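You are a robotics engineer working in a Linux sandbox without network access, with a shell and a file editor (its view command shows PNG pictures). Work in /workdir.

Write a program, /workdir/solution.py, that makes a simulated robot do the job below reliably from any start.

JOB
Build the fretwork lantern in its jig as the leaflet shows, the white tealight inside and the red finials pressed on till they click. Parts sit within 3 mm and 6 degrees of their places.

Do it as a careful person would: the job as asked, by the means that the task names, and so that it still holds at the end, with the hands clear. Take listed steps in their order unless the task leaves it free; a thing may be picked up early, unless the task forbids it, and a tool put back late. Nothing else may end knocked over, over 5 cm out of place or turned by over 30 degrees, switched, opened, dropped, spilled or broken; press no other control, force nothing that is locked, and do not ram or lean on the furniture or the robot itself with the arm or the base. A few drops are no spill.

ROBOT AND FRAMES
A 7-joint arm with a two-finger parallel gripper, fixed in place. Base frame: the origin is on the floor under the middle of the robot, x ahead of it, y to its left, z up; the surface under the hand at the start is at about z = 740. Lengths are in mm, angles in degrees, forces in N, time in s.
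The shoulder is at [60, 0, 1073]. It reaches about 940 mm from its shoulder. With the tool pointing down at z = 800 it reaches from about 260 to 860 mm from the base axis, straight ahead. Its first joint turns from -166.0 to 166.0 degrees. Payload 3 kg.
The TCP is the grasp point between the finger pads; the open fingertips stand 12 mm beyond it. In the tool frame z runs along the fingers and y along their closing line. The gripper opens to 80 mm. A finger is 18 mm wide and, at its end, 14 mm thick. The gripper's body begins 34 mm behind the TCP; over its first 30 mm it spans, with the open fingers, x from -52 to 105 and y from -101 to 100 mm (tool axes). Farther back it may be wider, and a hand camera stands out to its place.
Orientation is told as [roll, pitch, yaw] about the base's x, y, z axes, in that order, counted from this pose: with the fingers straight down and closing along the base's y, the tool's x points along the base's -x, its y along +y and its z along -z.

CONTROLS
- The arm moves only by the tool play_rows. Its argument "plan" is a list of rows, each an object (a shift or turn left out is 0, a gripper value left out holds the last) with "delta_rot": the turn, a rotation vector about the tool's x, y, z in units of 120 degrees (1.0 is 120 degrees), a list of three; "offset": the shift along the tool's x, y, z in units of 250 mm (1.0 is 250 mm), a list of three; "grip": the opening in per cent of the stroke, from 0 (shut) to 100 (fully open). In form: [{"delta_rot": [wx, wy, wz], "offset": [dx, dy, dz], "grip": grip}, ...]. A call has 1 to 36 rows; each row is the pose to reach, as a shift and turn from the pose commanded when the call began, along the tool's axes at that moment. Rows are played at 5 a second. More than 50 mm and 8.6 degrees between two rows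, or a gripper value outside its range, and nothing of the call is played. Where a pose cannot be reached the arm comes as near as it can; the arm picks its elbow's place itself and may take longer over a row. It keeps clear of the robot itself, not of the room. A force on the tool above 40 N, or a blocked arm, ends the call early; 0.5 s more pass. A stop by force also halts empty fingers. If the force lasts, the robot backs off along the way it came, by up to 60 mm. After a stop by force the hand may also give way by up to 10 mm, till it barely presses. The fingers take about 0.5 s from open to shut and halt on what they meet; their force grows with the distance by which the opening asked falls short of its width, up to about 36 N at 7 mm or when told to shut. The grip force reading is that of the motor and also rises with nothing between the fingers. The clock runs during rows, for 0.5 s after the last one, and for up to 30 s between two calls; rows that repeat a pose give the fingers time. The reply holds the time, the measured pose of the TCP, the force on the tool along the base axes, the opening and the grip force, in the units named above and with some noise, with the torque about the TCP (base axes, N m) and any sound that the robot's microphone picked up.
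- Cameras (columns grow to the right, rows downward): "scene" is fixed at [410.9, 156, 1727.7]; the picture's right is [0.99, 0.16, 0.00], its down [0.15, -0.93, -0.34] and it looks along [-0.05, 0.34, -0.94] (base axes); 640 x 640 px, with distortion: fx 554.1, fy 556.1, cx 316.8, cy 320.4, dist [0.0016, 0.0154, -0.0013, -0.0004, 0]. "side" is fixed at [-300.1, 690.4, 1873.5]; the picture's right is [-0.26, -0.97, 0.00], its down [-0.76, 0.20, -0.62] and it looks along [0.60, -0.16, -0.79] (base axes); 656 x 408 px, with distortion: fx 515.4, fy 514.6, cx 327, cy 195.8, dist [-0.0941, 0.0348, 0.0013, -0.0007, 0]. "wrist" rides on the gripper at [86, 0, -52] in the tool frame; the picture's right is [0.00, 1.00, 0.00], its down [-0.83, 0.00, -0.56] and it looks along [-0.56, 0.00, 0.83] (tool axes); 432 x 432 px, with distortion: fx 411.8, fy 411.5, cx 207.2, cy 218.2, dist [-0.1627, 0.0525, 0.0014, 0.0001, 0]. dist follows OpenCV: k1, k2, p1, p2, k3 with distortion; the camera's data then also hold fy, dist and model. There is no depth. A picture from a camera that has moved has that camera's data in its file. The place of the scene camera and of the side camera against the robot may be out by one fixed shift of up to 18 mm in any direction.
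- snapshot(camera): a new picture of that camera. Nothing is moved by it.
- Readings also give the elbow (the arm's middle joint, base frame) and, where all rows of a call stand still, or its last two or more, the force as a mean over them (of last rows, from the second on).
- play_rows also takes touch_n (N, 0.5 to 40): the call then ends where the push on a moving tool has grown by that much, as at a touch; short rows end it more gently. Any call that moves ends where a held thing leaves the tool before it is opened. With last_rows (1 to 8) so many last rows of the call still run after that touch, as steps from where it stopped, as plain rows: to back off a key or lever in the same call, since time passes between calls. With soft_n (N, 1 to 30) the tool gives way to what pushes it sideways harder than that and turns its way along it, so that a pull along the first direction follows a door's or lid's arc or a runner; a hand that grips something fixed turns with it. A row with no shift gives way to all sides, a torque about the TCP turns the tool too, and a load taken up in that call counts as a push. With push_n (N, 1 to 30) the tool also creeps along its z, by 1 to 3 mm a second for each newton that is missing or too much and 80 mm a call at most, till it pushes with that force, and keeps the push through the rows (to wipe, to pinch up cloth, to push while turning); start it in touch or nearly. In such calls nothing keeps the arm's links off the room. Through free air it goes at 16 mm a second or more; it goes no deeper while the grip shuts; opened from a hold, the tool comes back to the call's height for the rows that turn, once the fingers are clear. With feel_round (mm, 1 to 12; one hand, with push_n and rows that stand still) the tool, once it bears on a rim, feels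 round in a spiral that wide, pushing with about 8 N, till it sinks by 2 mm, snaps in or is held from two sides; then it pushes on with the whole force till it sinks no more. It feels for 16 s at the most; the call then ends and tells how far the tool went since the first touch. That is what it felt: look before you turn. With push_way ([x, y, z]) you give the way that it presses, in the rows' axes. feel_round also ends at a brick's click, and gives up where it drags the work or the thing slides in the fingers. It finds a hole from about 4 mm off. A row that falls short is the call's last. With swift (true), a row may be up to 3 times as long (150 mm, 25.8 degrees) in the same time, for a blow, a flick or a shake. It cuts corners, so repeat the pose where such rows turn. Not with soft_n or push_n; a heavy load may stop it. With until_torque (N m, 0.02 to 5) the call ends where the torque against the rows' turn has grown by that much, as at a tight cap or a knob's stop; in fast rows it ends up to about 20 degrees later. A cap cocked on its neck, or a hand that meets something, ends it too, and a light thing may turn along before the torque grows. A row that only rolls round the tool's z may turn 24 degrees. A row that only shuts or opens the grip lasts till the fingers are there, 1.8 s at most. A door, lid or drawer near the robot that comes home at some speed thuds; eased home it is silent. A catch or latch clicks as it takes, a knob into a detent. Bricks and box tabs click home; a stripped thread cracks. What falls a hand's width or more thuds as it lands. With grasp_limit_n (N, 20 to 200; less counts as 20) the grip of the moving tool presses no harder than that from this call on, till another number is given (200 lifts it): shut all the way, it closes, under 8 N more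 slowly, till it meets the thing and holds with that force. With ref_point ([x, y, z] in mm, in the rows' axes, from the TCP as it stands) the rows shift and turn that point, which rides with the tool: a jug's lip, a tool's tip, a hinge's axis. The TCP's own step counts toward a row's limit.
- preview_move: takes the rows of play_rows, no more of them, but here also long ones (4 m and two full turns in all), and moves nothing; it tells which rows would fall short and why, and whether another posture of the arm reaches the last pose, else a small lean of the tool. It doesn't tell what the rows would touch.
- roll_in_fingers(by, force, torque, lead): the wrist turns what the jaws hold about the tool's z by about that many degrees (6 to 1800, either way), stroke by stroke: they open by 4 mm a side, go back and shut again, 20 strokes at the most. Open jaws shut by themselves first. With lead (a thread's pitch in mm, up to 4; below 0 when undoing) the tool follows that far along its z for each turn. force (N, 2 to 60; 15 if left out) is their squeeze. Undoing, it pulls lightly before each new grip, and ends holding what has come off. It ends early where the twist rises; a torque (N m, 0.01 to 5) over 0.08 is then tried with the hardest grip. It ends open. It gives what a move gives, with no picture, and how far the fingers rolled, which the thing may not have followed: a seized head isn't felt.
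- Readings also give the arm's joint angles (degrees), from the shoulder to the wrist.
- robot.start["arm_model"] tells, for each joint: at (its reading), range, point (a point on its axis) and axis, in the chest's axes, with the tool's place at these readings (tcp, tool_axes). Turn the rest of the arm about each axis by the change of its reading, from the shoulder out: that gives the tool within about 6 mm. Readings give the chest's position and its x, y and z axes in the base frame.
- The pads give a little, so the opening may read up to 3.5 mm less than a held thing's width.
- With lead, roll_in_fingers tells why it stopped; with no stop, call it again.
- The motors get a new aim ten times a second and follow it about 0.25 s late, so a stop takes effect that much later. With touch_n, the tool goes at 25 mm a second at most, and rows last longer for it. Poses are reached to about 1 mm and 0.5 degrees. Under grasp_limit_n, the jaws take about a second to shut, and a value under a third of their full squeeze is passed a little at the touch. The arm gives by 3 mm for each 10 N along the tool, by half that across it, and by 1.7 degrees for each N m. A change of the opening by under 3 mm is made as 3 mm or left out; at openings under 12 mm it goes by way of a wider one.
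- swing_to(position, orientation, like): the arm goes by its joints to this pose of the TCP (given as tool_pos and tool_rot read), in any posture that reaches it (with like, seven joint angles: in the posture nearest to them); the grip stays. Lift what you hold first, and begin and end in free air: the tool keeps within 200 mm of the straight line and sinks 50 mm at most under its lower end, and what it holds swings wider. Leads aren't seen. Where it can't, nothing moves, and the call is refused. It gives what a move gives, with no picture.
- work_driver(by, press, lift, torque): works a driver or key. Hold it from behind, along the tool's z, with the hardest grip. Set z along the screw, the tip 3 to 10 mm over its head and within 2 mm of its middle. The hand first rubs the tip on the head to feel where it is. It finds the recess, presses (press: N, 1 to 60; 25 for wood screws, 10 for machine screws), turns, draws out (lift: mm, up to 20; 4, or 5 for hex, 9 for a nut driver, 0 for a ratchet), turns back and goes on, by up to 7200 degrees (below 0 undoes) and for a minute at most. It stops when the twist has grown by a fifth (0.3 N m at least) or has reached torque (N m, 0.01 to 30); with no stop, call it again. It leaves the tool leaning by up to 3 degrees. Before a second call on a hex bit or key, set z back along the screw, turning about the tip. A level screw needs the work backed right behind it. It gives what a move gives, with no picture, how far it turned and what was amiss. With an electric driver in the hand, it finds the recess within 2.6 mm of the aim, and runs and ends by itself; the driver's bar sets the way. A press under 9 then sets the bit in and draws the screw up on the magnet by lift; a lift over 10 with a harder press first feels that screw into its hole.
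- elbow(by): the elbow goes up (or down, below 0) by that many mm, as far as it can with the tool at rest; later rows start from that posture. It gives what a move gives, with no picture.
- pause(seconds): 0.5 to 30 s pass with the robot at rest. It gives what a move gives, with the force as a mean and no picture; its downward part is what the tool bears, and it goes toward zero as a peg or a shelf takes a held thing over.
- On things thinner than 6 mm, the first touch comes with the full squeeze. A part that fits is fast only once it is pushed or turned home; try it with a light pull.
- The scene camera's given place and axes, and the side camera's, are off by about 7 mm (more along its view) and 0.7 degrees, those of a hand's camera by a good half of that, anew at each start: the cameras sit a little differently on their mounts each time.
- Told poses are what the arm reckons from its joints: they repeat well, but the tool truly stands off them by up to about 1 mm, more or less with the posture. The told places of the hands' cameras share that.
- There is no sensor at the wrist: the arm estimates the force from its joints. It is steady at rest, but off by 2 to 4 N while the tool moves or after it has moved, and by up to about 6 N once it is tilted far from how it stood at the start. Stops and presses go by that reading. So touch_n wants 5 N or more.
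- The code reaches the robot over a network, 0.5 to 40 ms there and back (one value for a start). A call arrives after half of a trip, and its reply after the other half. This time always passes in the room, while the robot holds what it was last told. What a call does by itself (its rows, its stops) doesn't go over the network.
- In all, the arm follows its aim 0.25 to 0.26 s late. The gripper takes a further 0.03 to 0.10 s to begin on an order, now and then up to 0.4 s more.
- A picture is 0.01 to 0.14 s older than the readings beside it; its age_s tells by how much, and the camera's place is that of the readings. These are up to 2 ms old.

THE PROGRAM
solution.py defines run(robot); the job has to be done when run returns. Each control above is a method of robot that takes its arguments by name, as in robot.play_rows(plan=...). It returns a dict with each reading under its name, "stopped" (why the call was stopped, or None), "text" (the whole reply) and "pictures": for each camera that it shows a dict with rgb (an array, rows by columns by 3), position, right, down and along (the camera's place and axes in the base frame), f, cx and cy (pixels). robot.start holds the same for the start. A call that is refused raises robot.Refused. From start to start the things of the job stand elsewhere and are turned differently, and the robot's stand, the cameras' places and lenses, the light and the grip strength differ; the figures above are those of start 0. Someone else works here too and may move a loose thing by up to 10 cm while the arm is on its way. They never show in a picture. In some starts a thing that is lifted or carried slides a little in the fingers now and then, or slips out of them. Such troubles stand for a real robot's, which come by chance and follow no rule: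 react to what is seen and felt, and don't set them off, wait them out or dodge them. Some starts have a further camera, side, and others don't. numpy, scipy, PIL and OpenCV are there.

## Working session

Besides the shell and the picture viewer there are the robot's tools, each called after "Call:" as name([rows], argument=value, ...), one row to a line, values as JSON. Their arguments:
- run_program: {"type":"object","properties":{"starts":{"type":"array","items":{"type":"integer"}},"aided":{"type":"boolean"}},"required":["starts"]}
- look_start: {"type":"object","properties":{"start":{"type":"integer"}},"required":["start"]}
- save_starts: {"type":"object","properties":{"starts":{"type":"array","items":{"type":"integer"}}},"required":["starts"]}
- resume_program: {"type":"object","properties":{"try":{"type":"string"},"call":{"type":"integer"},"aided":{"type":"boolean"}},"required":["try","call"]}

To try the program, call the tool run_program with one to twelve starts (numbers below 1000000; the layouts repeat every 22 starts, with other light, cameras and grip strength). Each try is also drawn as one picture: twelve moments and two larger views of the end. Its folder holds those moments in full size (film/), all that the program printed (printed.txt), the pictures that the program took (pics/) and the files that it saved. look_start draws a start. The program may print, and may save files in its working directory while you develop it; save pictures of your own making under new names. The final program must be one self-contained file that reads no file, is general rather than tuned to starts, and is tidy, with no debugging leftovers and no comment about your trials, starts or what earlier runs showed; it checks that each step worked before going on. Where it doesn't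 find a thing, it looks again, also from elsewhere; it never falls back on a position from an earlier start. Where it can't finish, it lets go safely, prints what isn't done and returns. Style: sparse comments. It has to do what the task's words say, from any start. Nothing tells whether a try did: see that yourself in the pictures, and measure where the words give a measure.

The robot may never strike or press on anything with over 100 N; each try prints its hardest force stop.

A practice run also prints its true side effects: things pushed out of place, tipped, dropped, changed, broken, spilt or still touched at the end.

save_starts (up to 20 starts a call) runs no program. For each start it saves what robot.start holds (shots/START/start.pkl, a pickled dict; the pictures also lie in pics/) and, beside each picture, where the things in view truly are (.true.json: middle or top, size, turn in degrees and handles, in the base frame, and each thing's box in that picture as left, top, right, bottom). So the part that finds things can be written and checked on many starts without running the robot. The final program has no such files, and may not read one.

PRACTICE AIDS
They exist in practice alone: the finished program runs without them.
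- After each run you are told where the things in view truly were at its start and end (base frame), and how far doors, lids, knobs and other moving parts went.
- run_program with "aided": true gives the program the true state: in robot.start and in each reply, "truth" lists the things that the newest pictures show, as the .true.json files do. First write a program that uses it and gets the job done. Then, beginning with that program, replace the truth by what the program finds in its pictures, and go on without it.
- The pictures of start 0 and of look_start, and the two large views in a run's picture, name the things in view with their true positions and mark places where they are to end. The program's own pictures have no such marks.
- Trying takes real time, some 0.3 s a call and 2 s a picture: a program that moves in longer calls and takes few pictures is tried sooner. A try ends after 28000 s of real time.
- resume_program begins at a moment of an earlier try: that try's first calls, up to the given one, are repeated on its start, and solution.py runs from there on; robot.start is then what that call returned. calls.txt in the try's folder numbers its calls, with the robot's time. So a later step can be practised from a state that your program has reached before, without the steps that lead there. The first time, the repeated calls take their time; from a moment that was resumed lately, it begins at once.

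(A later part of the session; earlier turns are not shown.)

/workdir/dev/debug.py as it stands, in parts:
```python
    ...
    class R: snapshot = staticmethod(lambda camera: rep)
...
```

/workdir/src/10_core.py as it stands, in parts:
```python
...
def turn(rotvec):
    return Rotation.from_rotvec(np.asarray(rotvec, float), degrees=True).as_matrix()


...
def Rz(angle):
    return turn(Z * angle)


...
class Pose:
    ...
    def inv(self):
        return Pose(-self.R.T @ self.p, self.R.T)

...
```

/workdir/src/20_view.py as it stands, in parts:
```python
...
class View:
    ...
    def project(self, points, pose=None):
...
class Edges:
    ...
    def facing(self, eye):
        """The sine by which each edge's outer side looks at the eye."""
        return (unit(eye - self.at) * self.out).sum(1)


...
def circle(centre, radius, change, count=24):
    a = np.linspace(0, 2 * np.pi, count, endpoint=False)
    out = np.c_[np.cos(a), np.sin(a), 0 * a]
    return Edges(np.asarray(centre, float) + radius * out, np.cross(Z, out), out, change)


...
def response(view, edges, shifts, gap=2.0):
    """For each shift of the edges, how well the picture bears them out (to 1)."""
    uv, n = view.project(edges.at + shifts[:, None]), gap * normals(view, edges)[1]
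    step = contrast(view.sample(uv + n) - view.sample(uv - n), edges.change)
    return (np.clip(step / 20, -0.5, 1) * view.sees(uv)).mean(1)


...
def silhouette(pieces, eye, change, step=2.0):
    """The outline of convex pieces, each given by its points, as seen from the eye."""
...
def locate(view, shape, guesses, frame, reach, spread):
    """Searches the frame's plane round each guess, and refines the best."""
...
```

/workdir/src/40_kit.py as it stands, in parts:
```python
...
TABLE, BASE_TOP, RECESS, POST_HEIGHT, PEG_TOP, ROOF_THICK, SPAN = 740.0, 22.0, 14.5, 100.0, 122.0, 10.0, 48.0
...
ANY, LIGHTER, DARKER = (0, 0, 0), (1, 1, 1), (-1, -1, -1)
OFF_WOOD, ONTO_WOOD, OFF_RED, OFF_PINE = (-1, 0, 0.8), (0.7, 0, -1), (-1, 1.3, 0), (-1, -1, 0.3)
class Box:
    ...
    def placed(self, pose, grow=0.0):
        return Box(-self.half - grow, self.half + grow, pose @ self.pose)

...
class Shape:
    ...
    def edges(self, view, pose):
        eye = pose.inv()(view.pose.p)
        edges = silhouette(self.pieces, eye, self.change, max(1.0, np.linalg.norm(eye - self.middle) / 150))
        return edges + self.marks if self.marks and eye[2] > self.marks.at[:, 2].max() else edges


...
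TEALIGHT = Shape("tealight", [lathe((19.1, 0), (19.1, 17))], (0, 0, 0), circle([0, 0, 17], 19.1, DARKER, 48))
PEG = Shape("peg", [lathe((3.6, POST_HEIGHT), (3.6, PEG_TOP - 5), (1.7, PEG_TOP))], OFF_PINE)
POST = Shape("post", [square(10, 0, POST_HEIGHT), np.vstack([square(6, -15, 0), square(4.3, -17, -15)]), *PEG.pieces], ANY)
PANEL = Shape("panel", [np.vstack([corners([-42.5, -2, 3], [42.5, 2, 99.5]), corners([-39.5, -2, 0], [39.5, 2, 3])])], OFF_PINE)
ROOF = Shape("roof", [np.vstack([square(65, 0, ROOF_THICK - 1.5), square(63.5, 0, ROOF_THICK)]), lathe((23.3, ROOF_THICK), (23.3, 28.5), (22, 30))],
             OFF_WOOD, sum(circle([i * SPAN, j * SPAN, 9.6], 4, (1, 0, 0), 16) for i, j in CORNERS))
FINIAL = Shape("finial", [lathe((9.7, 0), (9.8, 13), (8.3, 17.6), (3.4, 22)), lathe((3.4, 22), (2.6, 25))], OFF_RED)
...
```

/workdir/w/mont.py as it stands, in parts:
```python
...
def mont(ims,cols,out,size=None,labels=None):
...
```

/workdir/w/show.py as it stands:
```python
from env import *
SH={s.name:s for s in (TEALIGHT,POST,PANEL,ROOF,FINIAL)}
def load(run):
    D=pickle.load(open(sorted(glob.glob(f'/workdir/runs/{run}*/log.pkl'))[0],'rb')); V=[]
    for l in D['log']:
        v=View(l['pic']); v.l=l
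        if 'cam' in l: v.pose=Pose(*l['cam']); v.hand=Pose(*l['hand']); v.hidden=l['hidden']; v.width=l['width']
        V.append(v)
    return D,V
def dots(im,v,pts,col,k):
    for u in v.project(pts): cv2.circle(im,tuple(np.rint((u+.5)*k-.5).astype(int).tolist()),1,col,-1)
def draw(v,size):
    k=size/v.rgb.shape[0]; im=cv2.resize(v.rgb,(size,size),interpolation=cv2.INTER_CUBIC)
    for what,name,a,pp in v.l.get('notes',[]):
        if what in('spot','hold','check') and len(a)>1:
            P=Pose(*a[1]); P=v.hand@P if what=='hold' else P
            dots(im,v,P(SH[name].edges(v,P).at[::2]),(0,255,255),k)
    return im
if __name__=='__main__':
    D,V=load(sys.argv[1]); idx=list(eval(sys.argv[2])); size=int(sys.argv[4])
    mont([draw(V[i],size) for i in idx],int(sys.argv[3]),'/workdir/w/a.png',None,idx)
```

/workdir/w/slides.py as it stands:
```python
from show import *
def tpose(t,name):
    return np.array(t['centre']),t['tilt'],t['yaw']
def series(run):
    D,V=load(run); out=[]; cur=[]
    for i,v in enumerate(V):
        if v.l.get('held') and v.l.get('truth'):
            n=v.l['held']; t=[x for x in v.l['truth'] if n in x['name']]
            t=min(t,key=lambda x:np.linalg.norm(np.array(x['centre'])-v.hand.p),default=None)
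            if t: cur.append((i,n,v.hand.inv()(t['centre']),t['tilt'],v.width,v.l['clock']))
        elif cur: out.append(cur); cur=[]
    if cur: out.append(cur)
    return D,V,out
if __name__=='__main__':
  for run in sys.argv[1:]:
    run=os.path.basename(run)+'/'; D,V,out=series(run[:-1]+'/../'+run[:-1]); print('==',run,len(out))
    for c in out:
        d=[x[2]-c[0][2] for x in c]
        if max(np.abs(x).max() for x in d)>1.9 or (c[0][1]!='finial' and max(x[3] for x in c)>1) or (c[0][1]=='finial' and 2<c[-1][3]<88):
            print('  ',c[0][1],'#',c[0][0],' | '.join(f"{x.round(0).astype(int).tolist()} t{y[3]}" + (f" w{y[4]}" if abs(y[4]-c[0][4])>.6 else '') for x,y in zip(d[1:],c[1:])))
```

View /workdir/w/a.png

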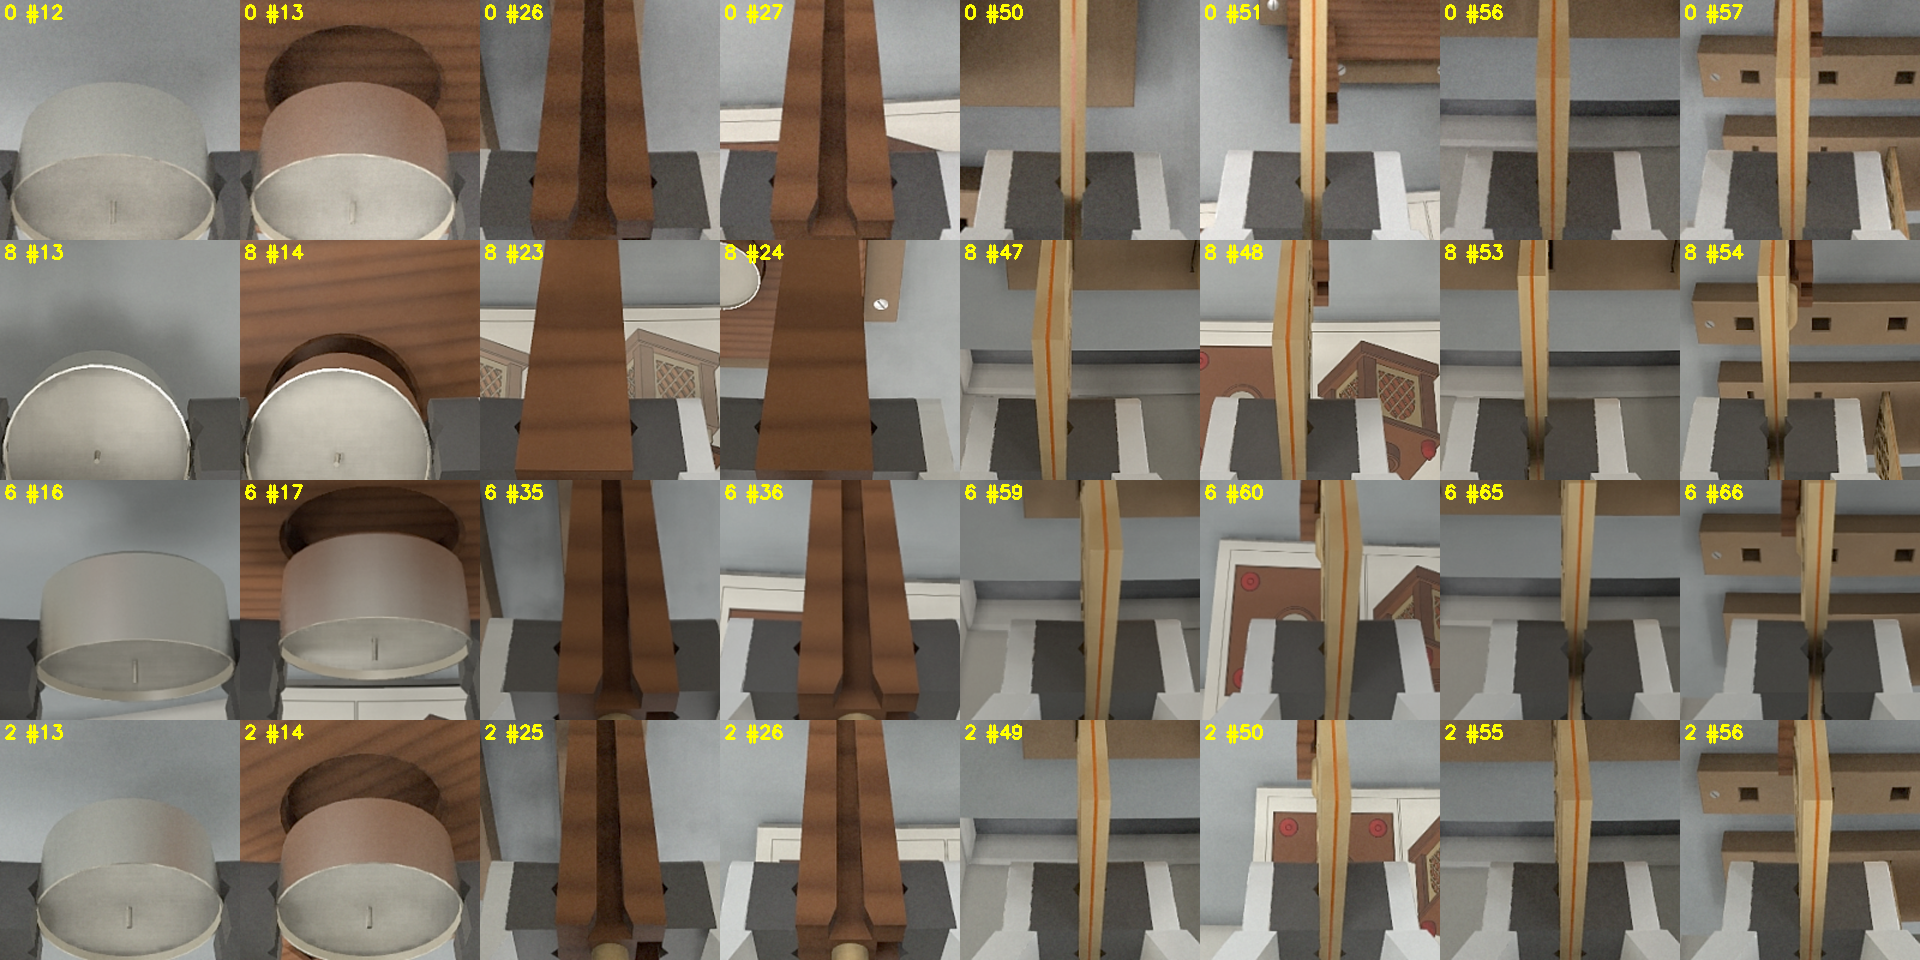

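```bash
cd /workdir && cat > w/hold.py <<'E'
from slides import *
def signs(shape,eye):
    if shape is TEALIGHT: return circle([0,0,17],19.1,DARKER,96)+circle([0,0,17],18.5,LIGHTER,96)[::2]
    if shape is POST:
        c=circle([0,0,100],3.6,OFF_PINE,64); return silhouette(PEG.pieces,eye,OFF_PINE,.5)
    if shape is PANEL: return silhouette(PANEL.pieces,eye,OFF_PINE,1.5)
    if shape is ROOF: 
        c=circle([0,0,30],16.7,LIGHTER,48)
        return c+ROOF.marks+silhouette(ROOF.pieces[:1],eye,OFF_WOOD,1.5)
def scan(view,shape,hold,tilts,gap):
    slides=np.arange(-2,20.1,0.33); out=[]
    xs=np.array([[x,y,0] for x in (-.5,0,.5) for y in (-.45,-.3,-.15,0,.15,.3,.45)])
    sh=(slides[:,None,None]*Z+xs).reshape(-1,3)
    for tilt in tilts:
        h=Pose(R=turn(tilt*Y))@hold; pose=view.hand@h; eye=pose.inv()(view.pose.p)
        e=signs(shape,eye).placed(pose)
        out.append(response(view,e,sh@view.hand.R.T,gap).reshape(len(slides),len(xs)))
    return slides,np.array(out)
if __name__=='__main__':
  name=sys.argv[1]
  for run in sys.argv[3:]:
    D,V,S=series(os.path.basename(run))
    for c in S:
        if c[0][1]!=name: continue
        s=''
        for x in c[1:]:
            v=V[x[0]]; v.hidden=v.hidden*0; hold=Pose(*v.l['hold'])
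            sl,sc=scan(v,SH[name],hold,[0],float(sys.argv[2])); sc=sc[0].max(1); b=sc.argmax()
            far=np.abs(sl-sl[b])>2.5
            s+=f" | t{(x[2]-c[0][2])[2]:4.0f} e{sl[b]:5.1f} {sc[b]:4.2f}/{sc[far].max():4.2f}"
        print(run[-2:],f"#{c[0][0]:3d} p{np.degrees(np.arccos(-V[c[0][0]].hand.R[2,2])):3.0f}",s)
E
for n in tealight post panel roof; do echo $n; python3 w/hold.py $n 1 runs/014_*; done
```

```text
tealight
t0 # 11 p  0  | t   1 e  0.3 0.36/0.16 | t   0 e -0.0 0.49/0.34 | t   1 e -0.0 0.49/0.28
t2 # 12 p  0  | t   1 e -0.0 0.38/0.21 | t  -0 e  0.6 0.58/0.34 | t  -0 e  0.6 0.63/0.32
t3 # 12 p 15  | t   1 e  0.6 0.29/0.19 | t   1 e  0.6 0.39/0.24 | t   0 e  0.3 0.65/0.25
t5 # 12 p  0  | t   1 e -0.3 0.46/0.23 | t   0 e -0.0 0.58/0.33 | t   0 e -0.0 0.55/0.27
t6 # 15 p 15  | t   0 e  0.3 0.44/0.15 | t   5 e  3.9 0.39/0.16 | t   5 e  5.3 0.60/0.23
t7 # 12 p  0  | t   1 e -0.0 0.39/0.22 | t   0 e  0.6 0.58/0.33 | t   1 e  0.6 0.55/0.27
t8 # 12 p 38  | t   1 e  0.3 0.55/0.18 | t   0 e -0.7 0.42/0.17 | t   0 e -0.7 0.42/0.15
t9 # 12 p  0  | t   0 e  0.3 0.54/0.20 | t   5 e  4.9 0.68/0.32 | t   4 e  4.9 0.65/0.32
post
t0 # 25 p  0  | t   0 e  3.9 0.03/0.02 | t   1 e  4.6 0.08/0.03 | t  -0 e  4.3 0.08/0.03
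t0 # 31 p  0  | t   1 e 15.8 0.03/0.02 | t   1 e 17.1 0.03/0.03 | t   0 e 16.5 0.03/0.02
t0 # 37 p  0  | t   1 e 16.2 0.04/0.03 | t   1 e 14.2 0.01/0.01 | t   0 e 13.5 0.02/0.02
t0 # 43 p  0  | t   1 e  3.9 0.05/0.00 | t  -0 e  3.9 0.04/0.00 | t   0 e  4.3 0.04/0.01
t2 # 24 p  0  | t   0 e  0.6 0.17/0.09 | t   1 e  1.0 0.19/0.14 | t   0 e  1.0 0.19/0.15
t2 # 30 p  1  | t   0 e  0.3 0.18/0.07 | t   0 e  0.3 0.18/0.06 | t   0 e  0.3 0.18/0.09
t2 # 36 p  0  | t   1 e -0.3 0.14/0.05 | t   0 e -0.0 0.13/0.03 | t   1 e -0.0 0.14/0.03
t2 # 42 p  0  | t   0 e  0.3 0.18/0.07 | t   0 e  0.6 0.18/0.07 | t   0 e  0.6 0.18/0.08
t3 # 24 p  0  | t  -0 e 12.5 0.03/0.02 | t   1 e 12.2 0.04/0.01 | t   1 e 11.2 0.02/0.01
t3 # 30 p  0  | t   0 e  1.0 0.02/0.00 | t   1 e  1.3 0.02/0.00 | t  -0 e  1.3 0.02/0.01
t3 # 36 p  0  | t   0 e  1.6 0.02/0.00 | t   1 e  2.6 0.03/0.02 | t   0 e  3.9 0.03/0.01
t3 # 42 p  0  | t   0 e 12.9 0.04/0.02 | t   0 e 12.2 0.03/0.01 | t   1 e 11.9 0.03/0.01
t5 # 26 p  0  | t   0 e  0.3 0.21/0.11 | t  -0 e  0.3 0.24/0.20 | t   0 e  0.3 0.24/0.21
t5 # 34 p  0  | t   0 e -0.3 0.24/0.13 | t   0 e -0.3 0.24/0.14 | t  -0 e -0.3 0.24/0.14
t5 # 40 p  0  | t  -1 e -0.0 0.22/0.12 | t  -0 e -0.0 0.20/0.10 | t  -1 e -0.0 0.19/0.09
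t5 # 46 p  0  | t   0 e -0.3 0.20/0.10 | t   1 e -0.3 0.20/0.11 | t  -0 e -0.3 0.20/0.10
t6 # 25 p  0  | t  26 e 19.8 0.18/0.11 | t  26 e 19.8 0.18/0.11
t6 # 34 p  0  | t   1 e -0.3 0.09/0.03 | t   1 e  0.3 0.10/0.08 | t   0 e  0.3 0.10/0.07
t6 # 40 p  0  | t  -0 e  0.3 0.14/0.02 | t   0 e  0.3 0.14/0.02 | t   0 e  0.3 0.14/0.02
t6 # 46 p  0  | t  -0 e -0.0 0.10/0.02 | t   1 e -0.0 0.10/0.02 | t  -0 e -0.0 0.10/0.02
t6 # 52 p  0  | t   0 e -0.7 0.11/0.02 | t   0 e -0.7 0.10/0.02 | t  -0 e -0.7 0.10/0.02
t7 # 31 p  0  | t   1 e  0.3 0.18/0.09 | t   0 e -0.0 0.19/0.15 | t  -0 e -0.0 0.19/0.16
t7 # 37 p  0  | t   0 e -0.3 0.17/0.06 | t   1 e -0.3 0.17/0.07 | t   0 e -0.3 0.17/0.06
t7 # 43 p  0  | t   1 e -0.3 0.18/0.07 | t   1 e -0.3 0.15/0.05 | t   0 e -0.3 0.15/0.05
t7 # 49 p  0  | t   1 e  0.6 0.20/0.10 | t   1 e  0.6 0.21/0.10 | t   1 e  0.6 0.21/0.10
t8 # 22 p  0  | t   1 e 11.9 0.03/0.01 | t   1 e 11.9 0.02/0.00 | t   0 e 11.5 0.02/0.01
t8 # 28 p  0  | t   1 e  3.6 0.01/0.00 | t   1 e  3.3 0.01/0.00 | t   0 e  4.3 0.01/0.00
t8 # 34 p  0  | t   0 e  3.3 0.01/0.00 | t   1 e  3.0 0.02/0.00 | t   0 e  3.3 0.02/0.00
t8 # 40 p  0  | t   0 e 12.2 0.03/0.00 | t   1 e 12.2 0.02/0.01 | t   0 e 12.5 0.03/0.01
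t9 # 24 p  0  | t   1 e  0.3 0.24/0.15 | t   1 e  0.3 0.28/0.23 | t   1 e  0.3 0.28/0.24
t9 # 30 p  0  | t  -0 e -0.0 0.28/0.17 | t   1 e  0.6 0.29/0.17 | t   0 e  0.6 0.30/0.17
t9 # 36 p  0  | t   1 e -0.3 0.28/0.18 | t   1 e  0.3 0.25/0.15 | t   0 e  0.3 0.23/0.13
t9 # 42 p  0  | t   0 e -0.0 0.28/0.17 | t   1 e -0.7 0.28/0.18 | t  -0 e -0.7 0.28/0.17
panel
t0 # 49 p 24  | t   0 e  2.3 0.75/0.74 | t  -0 e 11.2 0.74/0.74 | t   0 e 10.2 0.74/0.72
t0 # 55 p  0  | t   0 e  3.3 0.69/0.68 | t  -0 e  4.6 0.71/0.69 | t   0 e -1.3 0.04/0.04
t0 # 61 p  0  | t   1 e 19.8 0.53/0.50 | t  -0 e 19.5 0.57/0.54 | t  -0 e -1.3 0.01/0.01
t0 # 67 p  0  | t  -0 e  3.6 0.71/0.68 | t   0 e  3.0 0.59/0.58 | t   0 e -2.0 0.04/0.04
t2 # 48 p  0  | t   0 e  3.3 0.78/0.78 | t   0 e  6.3 0.70/0.68 | t   0 e -2.0 0.23/0.23
t2 # 54 p  0  | t   0 e  2.0 0.52/0.52 | t   0 e  2.0 0.61/0.60 | t   0 e  1.0 0.08/0.07
t2 # 60 p  0  | t   0 e  4.9 0.81/0.80 | t   1 e  5.9 0.78/0.77 | t  -0 e -2.0 0.16/0.16
t2 # 66 p  0  | t  -0 e  2.6 0.70/0.69 | t  -0 e  1.6 0.71/0.69 | t   0 e -2.0 0.18/0.16
t3 # 48 p  0  | t   0 e  3.6 0.69/0.68 | t  -0 e  3.6 0.61/0.60 | t   0 e  3.0 0.05/0.04
t3 # 54 p  0  | t   1 e  3.6 0.67/0.66 | t   0 e  3.6 0.72/0.70 | t   0 e -1.3 0.04/0.04
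t3 # 60 p  0  | t   0 e  5.3 0.72/0.70 | t   0 e  5.6 0.69/0.67 | t   0 e 19.8 0.06/0.06
t3 # 66 p  0  | t   1 e  2.3 0.61/0.60 | t   1 e -0.3 0.56/0.55 | t   0 e  6.9 0.04/0.04
t5 # 52 p  0  | t   0 e  4.9 0.84/0.82 | t   0 e  1.0 0.75/0.73 | t   0 e  8.6 0.17/0.16
t5 # 58 p  0  | t  -0 e  2.6 0.81/0.80 | t  -0 e  6.6 0.84/0.82 | t  -0 e  8.6 0.08/0.08
t5 # 64 p  0  | t   0 e  5.6 0.84/0.84 | t   1 e  6.3 0.84/0.82 | t   0 e  6.9 0.14/0.14
t5 # 70 p  0  | t   1 e  5.3 0.86/0.84 | t   1 e  3.3 0.64/0.63 | t  -0 e  9.9 0.18/0.17
t6 # 58 p  0  | t   0 e  3.9 0.65/0.62 | t  -0 e  4.3 0.56/0.56 | t   0 e  4.3 0.17/0.16
t6 # 64 p  0  | t  13 e 18.5 0.72/0.70 | t  13 e 17.1 0.67/0.67
t7 # 55 p  0  | t  -0 e -1.0 0.75/0.74 | t  -0 e  0.3 0.65/0.61 | t  -0 e  2.6 0.15/0.14
t7 # 61 p  0  | t   1 e  0.6 0.82/0.80 | t   1 e  1.0 0.79/0.76 | t   3 e  7.2 0.07/0.06
t7 # 67 p  0  | t   0 e  2.6 0.78/0.77 | t   4 e  4.6 0.69/0.68
t8 # 46 p  0  | t   0 e  2.0 0.66/0.63 | t   0 e 19.8 0.49/0.48 | t   0 e 10.2 0.05/0.05
t8 # 52 p  0  | t  11 e  0.3 0.49/0.48 | t  12 e 17.5 0.65/0.63
t9 # 48 p  0  | t   0 e 18.1 0.53/0.53 | t   5 e 11.2 0.64/0.62
roof
t0 # 74 p  0  | t   0 e -0.0 0.16/0.12 | t   0 e -0.0 0.16/0.11 | t  -0 e -0.3 0.11/0.09
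t2 # 73 p  0  | t  -0 e  0.3 0.24/0.18 | t  -0 e  0.6 0.19/0.12 | t   0 e  0.6 0.15/0.11
t3 # 73 p  0  | t   0 e -0.0 0.18/0.13 | t  -0 e -0.0 0.14/0.09 | t  -0 e -0.0 0.11/0.08
t5 # 77 p  0  | t   0 e -0.3 0.21/0.16 | t  -1 e -0.3 0.16/0.09 | t  -0 e -0.3 0.14/0.09
```

```bash
cd /workdir && cat > w/hold2.py <<'E'
from slides import *
import time
RIM=circle([0,0,0],9.5,ANY,48); HOLE=circle([0,0,0],4,(1,0,0),24)
def signs(eye,mode):
    e=silhouette(FINIAL.pieces,eye,OFF_RED,1.0)
    if eye[2]<0:
        e=e+HOLE
        if mode: e=e+RIM[RIM.facing(eye)>0.2]
    return e
def scan(view,hold,gap,mode):
    slides=np.arange(-4,16.1,0.4); out=[]
    xs=np.array([[x,y,0] for x in np.arange(-3,3.1,1) for y in (-.4,0,.4)])
    sh=(slides[:,None,None]*Z+xs).reshape(-1,3); tilts=np.arange(-24,25,3)
    for tilt in tilts:
        h=Pose(R=turn(tilt*Y))@hold; pose=view.hand@h; eye=pose.inv()(view.pose.p)
        e=signs(eye,mode).placed(pose)
        out.append(response(view,e,sh@view.hand.R.T,gap)*len(e)/100)
    out=np.array(out); i,j=np.unravel_index(out.argmax(),out.shape)
    k=np.linalg.norm(sh,axis=1)<1.2
    return tilts[i],sh[j],out.max(),out[8][k].max(),Pose(sh[j],turn(tilts[i]*Y))@hold
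if __name__=='__main__':
  ims=[];lab=[]
  for run in sys.argv[3:]:
    D,V,S=series(os.path.basename(run))
    for c in S:
        if c[0][1]!='finial': continue
        s=''
        for x in c[1:3]:
            v=V[x[0]]; v.hidden=v.hidden*0; hold=Pose(*v.l['hold'])
            t,sh,b,z,h=scan(v,hold,float(sys.argv[1]),int(sys.argv[2]))
            s+=f" | tilt{x[3]:3d} e{t:3d} {sh} {b:4.2f}/{z:4.2f}"
            im=cv2.resize(v.rgb[312:432,150:270],None,fx=2,fy=2,interpolation=cv2.INTER_CUBIC); im=(255*(im/255.)**.6).astype(np.uint8)
            P=v.hand@h
            for u in v.project(P(signs(P.inv()(v.pose.p),1).at)): cv2.circle(im,tuple(np.rint((u-(150,312)+.5)*2-.5).astype(int).tolist()),1,(0,255,255),-1)
            ims.append(im); lab.append(f"{run[-1]} {x[0]}")
        print(run[-2:],f"#{c[0][0]:3d} p{np.degrees(np.arccos(-V[c[0][0]].hand.R[2,2])):3.0f}",s)
  mont(ims[:40],8,'w/a.png',None,lab)
E
python3 w/hold2.py 1.5 0 runs/014_*; python3 w/hold2.py 1.5 1 runs/014_*
```

```text
t0 # 23 p 12 
t0 # 81 p 40  | tilt 90 e  3 [-3.  0.  2.] 0.48/0.44 | tilt  0 e  3 [-3.  0.  2.] 0.41/0.38
t0 # 88 p 12 
t0 # 90 p 40  | tilt 90 e  3 [-3.  0.  2.] 0.55/0.52 | tilt  1 e  3 [-3.  -0.4  2.4] 0.44/0.40
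t0 # 97 p 12 
t0 # 99 p 40  | tilt 90 e  3 [-2.   0.   0.8] 0.45/0.43 | tilt  0 e  0 [ 0.  0. -0.] 0.43/0.43
t0 #106 p 12 
t0 #108 p 40  | tilt 90 e  3 [-3.  0.  2.] 0.58/0.55 | tilt  0 e  3 [-3.   0.4  2.4] 0.43/0.40
t2 # 22 p 12 
t2 # 80 p 40  | tilt 90 e  3 [-1.   0.   0.8] 0.51/0.48 | tilt  0 e  3 [-1.   0.   0.8] 0.51/0.48
t2 # 87 p 32  | tilt 90 e  9 [-3.   0.   0.4] 0.72/0.67 | tilt  0 e  9 [-3.   0.   0.4] 0.53/0.52
t2 # 94 p 12 
t2 # 96 p 45  | tilt 90 e  0 [ 1.   0.  -0.4] 0.62/0.62 | tilt  0 e  0 [ 1.   0.  -0.4] 0.50/0.50
t2 #103 p 12 
t2 #105 p 40  | tilt105 e 18 [-3.   0.  -2.8] 0.55/0.34 | tilt 15 e 18 [-3.   0.  -2.4] 0.45/0.25
t3 # 22 p  0 
t3 # 80 p 40  | tilt 90 e  3 [-3.  0.  2.] 0.39/0.36 | tilt  0 e  6 [-1.   0.  -0.4] 0.37/0.35
t3 # 87 p 25  | tilt 90 e  3 [-3.   0.   1.2] 0.71/0.66 | tilt  0 e  3 [-3.  -0.4  1.6] 0.55/0.51
t3 # 94 p 34 
t3 # 96 p 45  | tilt 90 e  0 [0.  0.4 0.4] 0.37/0.37 | tilt  0 e  0 [-2.  -0.4  2. ] 0.44/0.43
t3 #103 p 12 
t3 #105 p 40  | tilt 90 e  3 [-3.  0.  2.] 0.39/0.37 | tilt  0 e  0 [ 1.   0.4 -0.4] 0.40/0.40
t5 # 22 p  0 
t5 # 24 p 34 
t5 # 32 p  7 
t5 # 84 p 32  | tilt 89 e  9 [-2.   0.  -0.8] 0.68/0.64 | tilt  1 e  9 [-2.   0.  -0.8] 0.59/0.58
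t5 # 91 p 40  | tilt 90 e  3 [-1.   0.   0.4] 0.58/0.57 | tilt  0 e  0 [ 0.  0. -0.] 0.57/0.57
t5 # 99 p 45  | tilt 90 e  0 [0.  0.  0.4] 0.59/0.59 | tilt  0 e -3 [ 1.  -0.4 -0. ] 0.48/0.45
t5 #106 p 12 
t5 #108 p 40  | tilt 90 e  3 [-1.   0.   1.2] 0.68/0.67 | tilt  0 e -3 [0.  0.  1.2] 0.58/0.57
t7 # 29 p 12 
t9 # 22 p  1 
t0 # 23 p 12 
t0 # 81 p 40  | tilt 90 e  0 [-3.   0.   2.4] 0.63/0.61 | tilt  0 e  0 [-3.   0.   2.4] 0.55/0.52
t0 # 88 p 12 
t0 # 90 p 40  | tilt 90 e  0 [-3.   0.   2.4] 0.70/0.68 | tilt  1 e  0 [-2.  0.  2.] 0.55/0.52
t0 # 97 p 12 
t0 # 99 p 40  | tilt 90 e  0 [-3.  0.  2.] 0.56/0.54 | tilt  0 e  0 [-1.   0.4  0.8] 0.57/0.57
t0 #106 p 12 
t0 #108 p 40  | tilt 90 e  0 [-3.   0.   2.4] 0.72/0.68 | tilt  0 e-12 [-3.  0.  6.] 0.50/0.49
t2 # 22 p 12 
t2 # 80 p 40  | tilt 90 e  0 [-1.   0.   1.2] 0.64/0.63 | tilt  0 e  0 [-2.  0.  2.] 0.64/0.61
t2 # 87 p 32  | tilt 90 e  9 [-3.   0.   0.4] 0.82/0.74 | tilt  0 e  0 [0.  0.  0.4] 0.61/0.61
t2 # 94 p 12 
t2 # 96 p 45  | tilt 90 e  0 [ 1.   0.  -0.4] 0.82/0.82 | tilt  0 e  0 [ 0.  -0.4  0.4] 0.69/0.69
t2 #103 p 12 
t2 #105 p 40  | tilt105 e 18 [-3.   0.  -2.8] 0.67/0.41 | tilt 15 e 18 [-3.   0.  -2.4] 0.53/0.31
t3 # 22 p  0 
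t3 # 80 p 40  | tilt 90 e  0 [-3.   0.   2.4] 0.52/0.48 | tilt  0 e-12 [-1.  -0.4  4.4] 0.48/0.43
t3 # 87 p 25  | tilt 90 e  3 [-2.   0.   0.8] 0.80/0.77 | tilt  0 e  3 [-3.  -0.4  1.6] 0.60/0.56
t3 # 94 p 34 
t3 # 96 p 45  | tilt 90 e  0 [-1.   0.4  1.2] 0.53/0.53 | tilt  0 e  0 [-2.  -0.4  2. ] 0.61/0.59
t3 #103 p 12 
t3 #105 p 40  | tilt 90 e  0 [-1.   0.4  1.2] 0.54/0.52 | tilt  0 e  0 [-1.   0.4  1.2] 0.59/0.58
t5 # 22 p  0 
t5 # 24 p 34 
t5 # 32 p  7 
t5 # 84 p 32  | tilt 89 e  9 [-2.   0.  -0.8] 0.76/0.70 | tilt  1 e -3 [ 0.   0.  -0.4] 0.70/0.62
t5 # 91 p 40  | tilt 90 e  0 [-1.   0.   0.8] 0.73/0.72 | tilt  0 e  0 [ 0.  0. -0.] 0.71/0.71
t5 # 99 p 45  | tilt 90 e  0 [0.  0.  0.4] 0.78/0.78 | tilt  0 e -3 [ 2.  -0.4 -0.8] 0.66/0.64
t5 #106 p 12 
t5 #108 p 40  | tilt 90 e  0 [0.  0.  0.8] 0.86/0.86 | tilt  0 e  0 [0.  0.  0.8] 0.76/0.76
t7 # 29 p 12 
t9 # 22 p  1 
```

View /workdir/w/a.png

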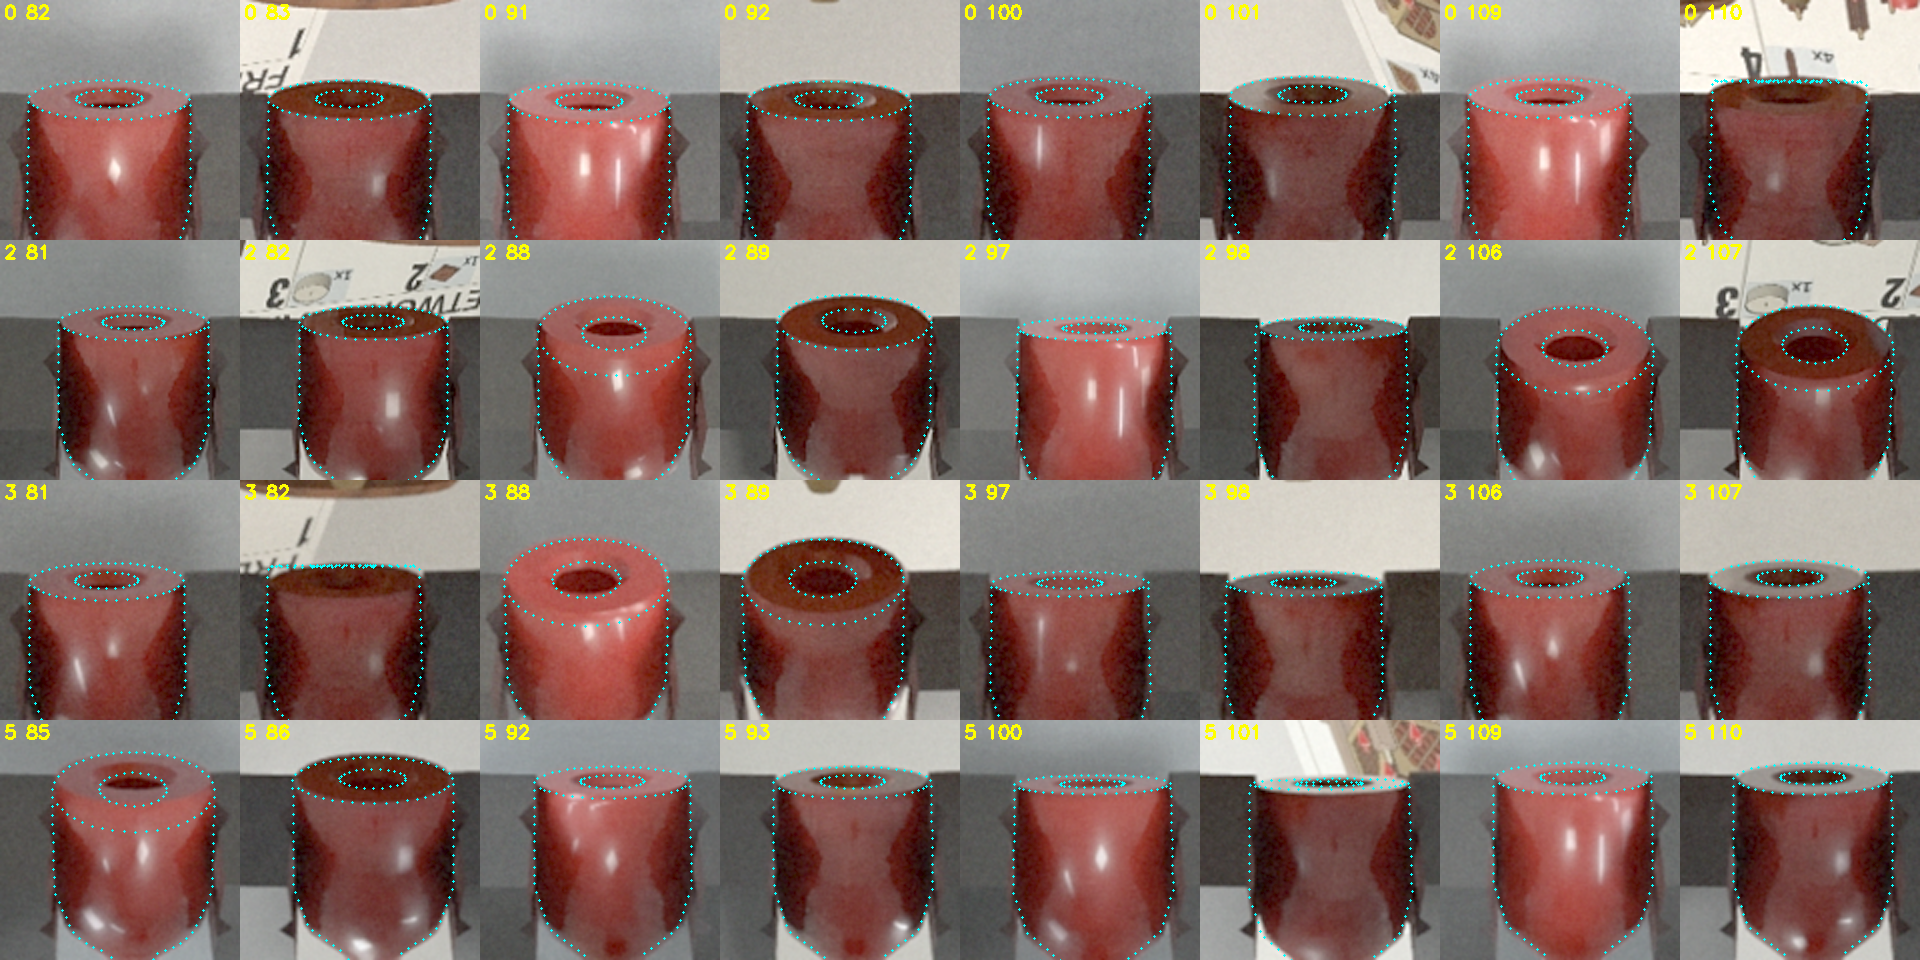

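```bash
cd /workdir && cat > w/conf.py <<'E'
from slides import *
ims=[];lab=[]
for run in sys.argv[1:]:
    D,V,S=series(os.path.basename(run)); base=Pose(*D['base']); s=''
    for c in S:
        if len(c)<4: continue
        n=c[0][1]; i=c[-1][0]; v=V[i+1]; P=V[i].hand@Pose(*V[i].l['hold']); L=base.inv()@P
        if n=='tealight': g=Pose([0,0,RECESS])
        if n=='post': g=Pose([*(np.sign(L.p[:2])*48),22],Rz(90*round(L.yaw/90)))
        if n=='panel': g=Pose([*(np.round(L.p[:2]/48)*48),22],Rz(90*round(L.yaw/90)))
        if n=='roof': g=Pose([0,0,122],Rz(90*round(L.yaw/90)))
        if n=='finial': g=Pose([*(np.sign(L.p[:2])*48),132]); v=V[i+2]
        g=base@g; sh=PEG if n=='post' else SH[n]; out=[]
        for dz in (0,-6):
            G=g+dz*Z; f=Pose(G(sh.middle))
            share,p=locate(v,sh,[G],f,1,(1,1,3,.01,.01,.01)); out.append(f"{share:.2f} {(p.p-G.p).round(1)}")
        print(run[-2:],n,i+1,' | '.join(out))
        if run[-1] in '02':
            im=v.rgb.copy()
            for u in v.project(g(sh.edges(v,g).at[::2])): cv2.circle(im,tuple(np.rint(u).astype(int).tolist()),1,(0,255,255),-1)
            ims.append(im); lab.append(f"{run[-1]} {i+1}")
mont(ims[:28],7,'w/a.png',280,lab)
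E
python3 w/conf.py runs/014_start[0235]; sed -n 1,8p runs/014_start6/notes.txt | cut -c1-220;  grep -B4 -A4 MISHAP runs/014_start7/notes.txt | cut -c1-220
```

```text
t0 tealight 15 0.84 [ 0.5 -0.8  0.4] | 0.44 [ 1.9  1.  -0.8]
t0 post 29 0.53 [-0.8 -1.  -1.3] | 0.60 [0.7 0.2 0.2]
t0 post 35 1.00 [1.1 0.2 0. ] | 0.53 [1.8 0.9 2.3]
t0 post 41 0.80 [ 0.1 -0.4 -0.2] | 0.53 [-0.2 -0.7  0.6]
t0 post 47 0.64 [-0.3 -0.7 -0.3] | 0.66 [-0.5 -1.   0.3]
t0 panel 53 1.00 [ 0.6 -0.3  0.3] | 1.00 [ 0.6 -0.3  6.1]
t0 panel 59 0.67 [ 1.1  0.1 -0.4] | 0.65 [0.7 0.6 3.7]
t0 panel 65 0.68 [ 0.1 -0.8  0.6] | 0.71 [ 0.  -0.8  6.5]
t0 panel 71 0.64 [-0.5 -0.3  0.9] | 0.65 [-0.1  0.1  6.5]
t0 roof 78 0.63 [-0.1 -0.  -1.1] | 0.40 [-0.1 -0.3 -0.2]
t0 finial 85 0.85 [ 0.  -0.  -0.1] | 0.87 [-1.   0.1  4. ]
t0 finial 94 0.91 [ 0.6 -0.1  0.6] | 0.84 [-0.3 -0.1  5.2]
t0 finial 103 0.75 [0.6 0.3 0.7] | 0.79 [ 2.2 -0.   3.6]
t0 finial 112 0.88 [ 1.3  0.6 -1. ] | 0.89 [1.9 1.2 3.5]
t2 tealight 16 0.81 [-0.6  0.8  0.4] | 0.81 [-0.4  0.7  6.2]
t2 post 28 0.62 [ 0.4  0.7 -0.5] | 0.60 [0.6 0.8 0.2]
t2 post 34 0.96 [ 0.8  0.8 -0.6] | 0.60 [1.5 0.9 1.7]
t2 post 40 0.96 [ 0.4 -0.4 -0.6] | 0.62 [ 0.4 -0.5  2.4]
t2 post 46 0.98 [ 0.6 -0.1 -0.5] | 0.60 [ 1.7 -0.   1.6]
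t2 panel 52 0.66 [ 0.7 -0.2  2. ] | 0.68 [ 1.  -0.   4.5]
t2 panel 58 0.63 [ 0.3 -0.  -0.2] | 0.63 [ 0.2 -0.   2.9]
t2 panel 64 0.49 [ 0.2 -0.8  0.9] | 0.49 [-0.1  0.3  1.2]
t2 panel 70 0.61 [-0.8 -0.5  0.9] | 0.62 [-0.7 -0.5  6.8]
t2 roof 77 0.74 [-0.7  0.2  0.6] | 0.33 [-0.6  0.3 -2.6]
t2 finial 84 0.89 [ 0.4  1.2 -0.5] | 0.90 [0.4 1.8 4.5]
t2 finial 91 0.89 [-0.  -0.6 -0.1] | 0.90 [-1.1  0.4  3.1]
t2 finial 100 0.86 [ 1.   0.2 -0.8] | 0.78 [-0.3  1.2  2.1]
t3 tealight 16 0.76 [-0.4  0.1  0.6] | 0.39 [0.4 0.4 1.8]
t3 post 28 0.67 [-0.2 -0.1 -0.8] | 0.64 [-1.2 -0.1  0.3]
t3 post 34 0.71 [-0.1  0.4  0.3] | 0.51 [-1.5  0.4  1.5]
t3 post 40 0.57 [-0.2 -0.9  0.4] | 0.53 [ 1.3 -1.   2.8]
t3 post 46 0.98 [ 0.6  0.1 -0.1] | 0.67 [2.  0.1 1.5]
t3 panel 52 0.66 [-0.1 -0.1  5.6] | 0.67 [-0.6 -0.1  8.1]
t3 panel 58 0.65 [ 0.3 -0.1 -0.4] | 0.63 [ 0.3 -0.2  6.7]
t3 panel 64 0.68 [ 0.2 -0.4  0.5] | 0.60 [ 0.2 -0.5  3.6]
t3 panel 70 0.66 [-0.5  0.4  1.8] | 0.63 [-0.4  0.4  7.7]
t3 roof 77 0.68 [ 0.8 -0.8 -0.9] | 0.46 [ 0.6 -0.1 -0.7]
t3 finial 84 0.82 [0.3 0.8 0.2] | 0.86 [-0.3  1.5  4.6]
t3 finial 91 0.85 [ 0.2 -0.7  0.2] | 0.77 [-1.5  0.5  2.2]
t3 finial 100 0.85 [1.5 0.1 0.4] | 0.75 [0.2 1.2 3.1]
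t3 finial 109 0.82 [1.1 0.6 0. ] | 0.77 [0.1 1.6 4.1]
t5 tealight 16 0.79 [-0.3  0.6  0.3] | 0.42 [0.1 0.6 2.7]
t5 post 30 0.60 [-0.6  0.8  0. ] | 0.55 [ 0.6  0.8 -0.5]
t5 post 38 1.00 [ 0.2 -0.8 -0.6] | 0.57 [ 1.2 -0.8  1.2]
t5 post 44 1.00 [ 0.4 -0.  -0.6] | 0.93 [ 0.4 -1.1  4.2]
t5 post 50 1.00 [ 0.3 -0.1 -0.3] | 0.64 [ 1.8 -0.   0.9]
t5 panel 56 0.66 [-0.8 -0.2 -0.1] | 0.65 [-0.1 -0.2  5.3]
t5 panel 62 0.65 [-0.7 -0.2  0. ] | 0.66 [-0.7  0.4  5.5]
t5 panel 68 0.66 [-0.3 -0.3  0.5] | 0.67 [-0.3 -0.3  6.4]
t5 panel 74 0.68 [-0.7  0.2  3.9] | 0.68 [-0.1  0.3  6.6]
t5 roof 81 0.73 [ 0.7  0.  -0.7] | 0.43 [0.7 0.2 2.3]
t5 finial 88 0.86 [ 0.1  0.1 -0.6] | 0.81 [-0.7  1.   3.1]
t5 finial 95 0.91 [ 0.1  0.2 -0.1] | 0.89 [-0.4  0.7  4.6]
t5 finial 103 0.80 [ 0.4 -0.4 -0.9] | 0.84 [ 0.2 -1.7  2.7]
t5 finial 112 0.83 [ 0.3 -0.1 -0.8] | 0.71 [-0.9  1.   2.1]
mount [-3.81 -0.03  2.39  0.09  0.15 -0.17] je [ 0.    0.07 -0.01 -0.07  0.03 -0.   -0.04] site [665.13  40.02 739.56] -0.05 base [-0.04 -0.06  0.    0.    0.    0.01]
  72.4 #11 spot tealight 0.68 moved [0.   2.49 0.  ] 0.0 site [ 222.93 -330.13    0.  ] ('true', array([ 0.21,  0.29, -0.06]))
  79.5 #11 grip tealight 0.0 F 17.4 [-2.3 -0.9  1.2] err [ 0.3  -0.28  0.03 -0.22  0.11 -0.25] rot [  0.  38. 160.] q [ -20.   82.    2.   45.   -6.   15. -175.]
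  79.5 #11 MISHAP  the tealight is not between the fingers z 761.2 F [-2.3 -0.9  1.2] 
  79.5 #12 let go  z 761.2 F [-2.3 -0.9  1.2] 
  98.2 #14 spot tealight 0.77 moved [ 0.18  2.4  -0.  ] 0.0 site [ 145.43 -318.84   -0.  ] ('true', array([-0.29, -0.06,  0.94]))
 104.4 #14 grip tealight 36.6 F 22.2 [-0.4 -1.2  1.1] err [ 0.41  0.06  0.37 -0.03  0.1   0.28] rot [  0. -15. -30.] q [-19.  65.  -2.  67.  -2.  34.  13.]
 104.4 #15 hold tealight 1.00 shift [0. 0. 0.] [0. 0. 0.] w 36.6 ('true', array([ 2.6, -0.3, 10.2]), 0)
  97.5 #20 grooves post [1.03 0.08 0.09 0.79] z 930.8 F [ 0.2 -0.1  0.7] 
  97.5 #20 shut in finial [107.85 -82.44   9.8 ] z 930.8 F [ 0.2 -0.1  0.7] 
 101.3 #21 spot finial 0.97 moved [-1.09 -0.01 -0.  ] 11.8 site [ 97.56 -76.42   9.8 ] ('true', array([ 0.51,  0.84, -0.03]))
 107.2 #21 grip finial 0.0 F 32.3 [-0.7  0.4  1.8] err [ 0.27  0.3   0.81  0.3  -0.15  0.05] rot [ -0.  -0. -22.] q [-12.  57.   1.  79.  -2.  44.  12.]
 107.2 #21 MISHAP  the finial is not between the fingers z 752.7 F [-0.7  0.4  1.8] 
 107.2 #22 let go  z 752.7 F [-0.7  0.4  1.8] 
 118.3 #24 grooves post [0.68 0.88 0.17 0.1 ] z 931.7 F [-1.6 -0.6  1.3] 
 120.4 #25 grooves post [0.74 0.99 0.07 0.08] z 930.1 F [-0.4  0.2  1.7] 
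 122.5 #26 grooves post [0.8  0.96 0.09 0.06] z 931.1 F [-1.6 -0.8  1.3] 
```

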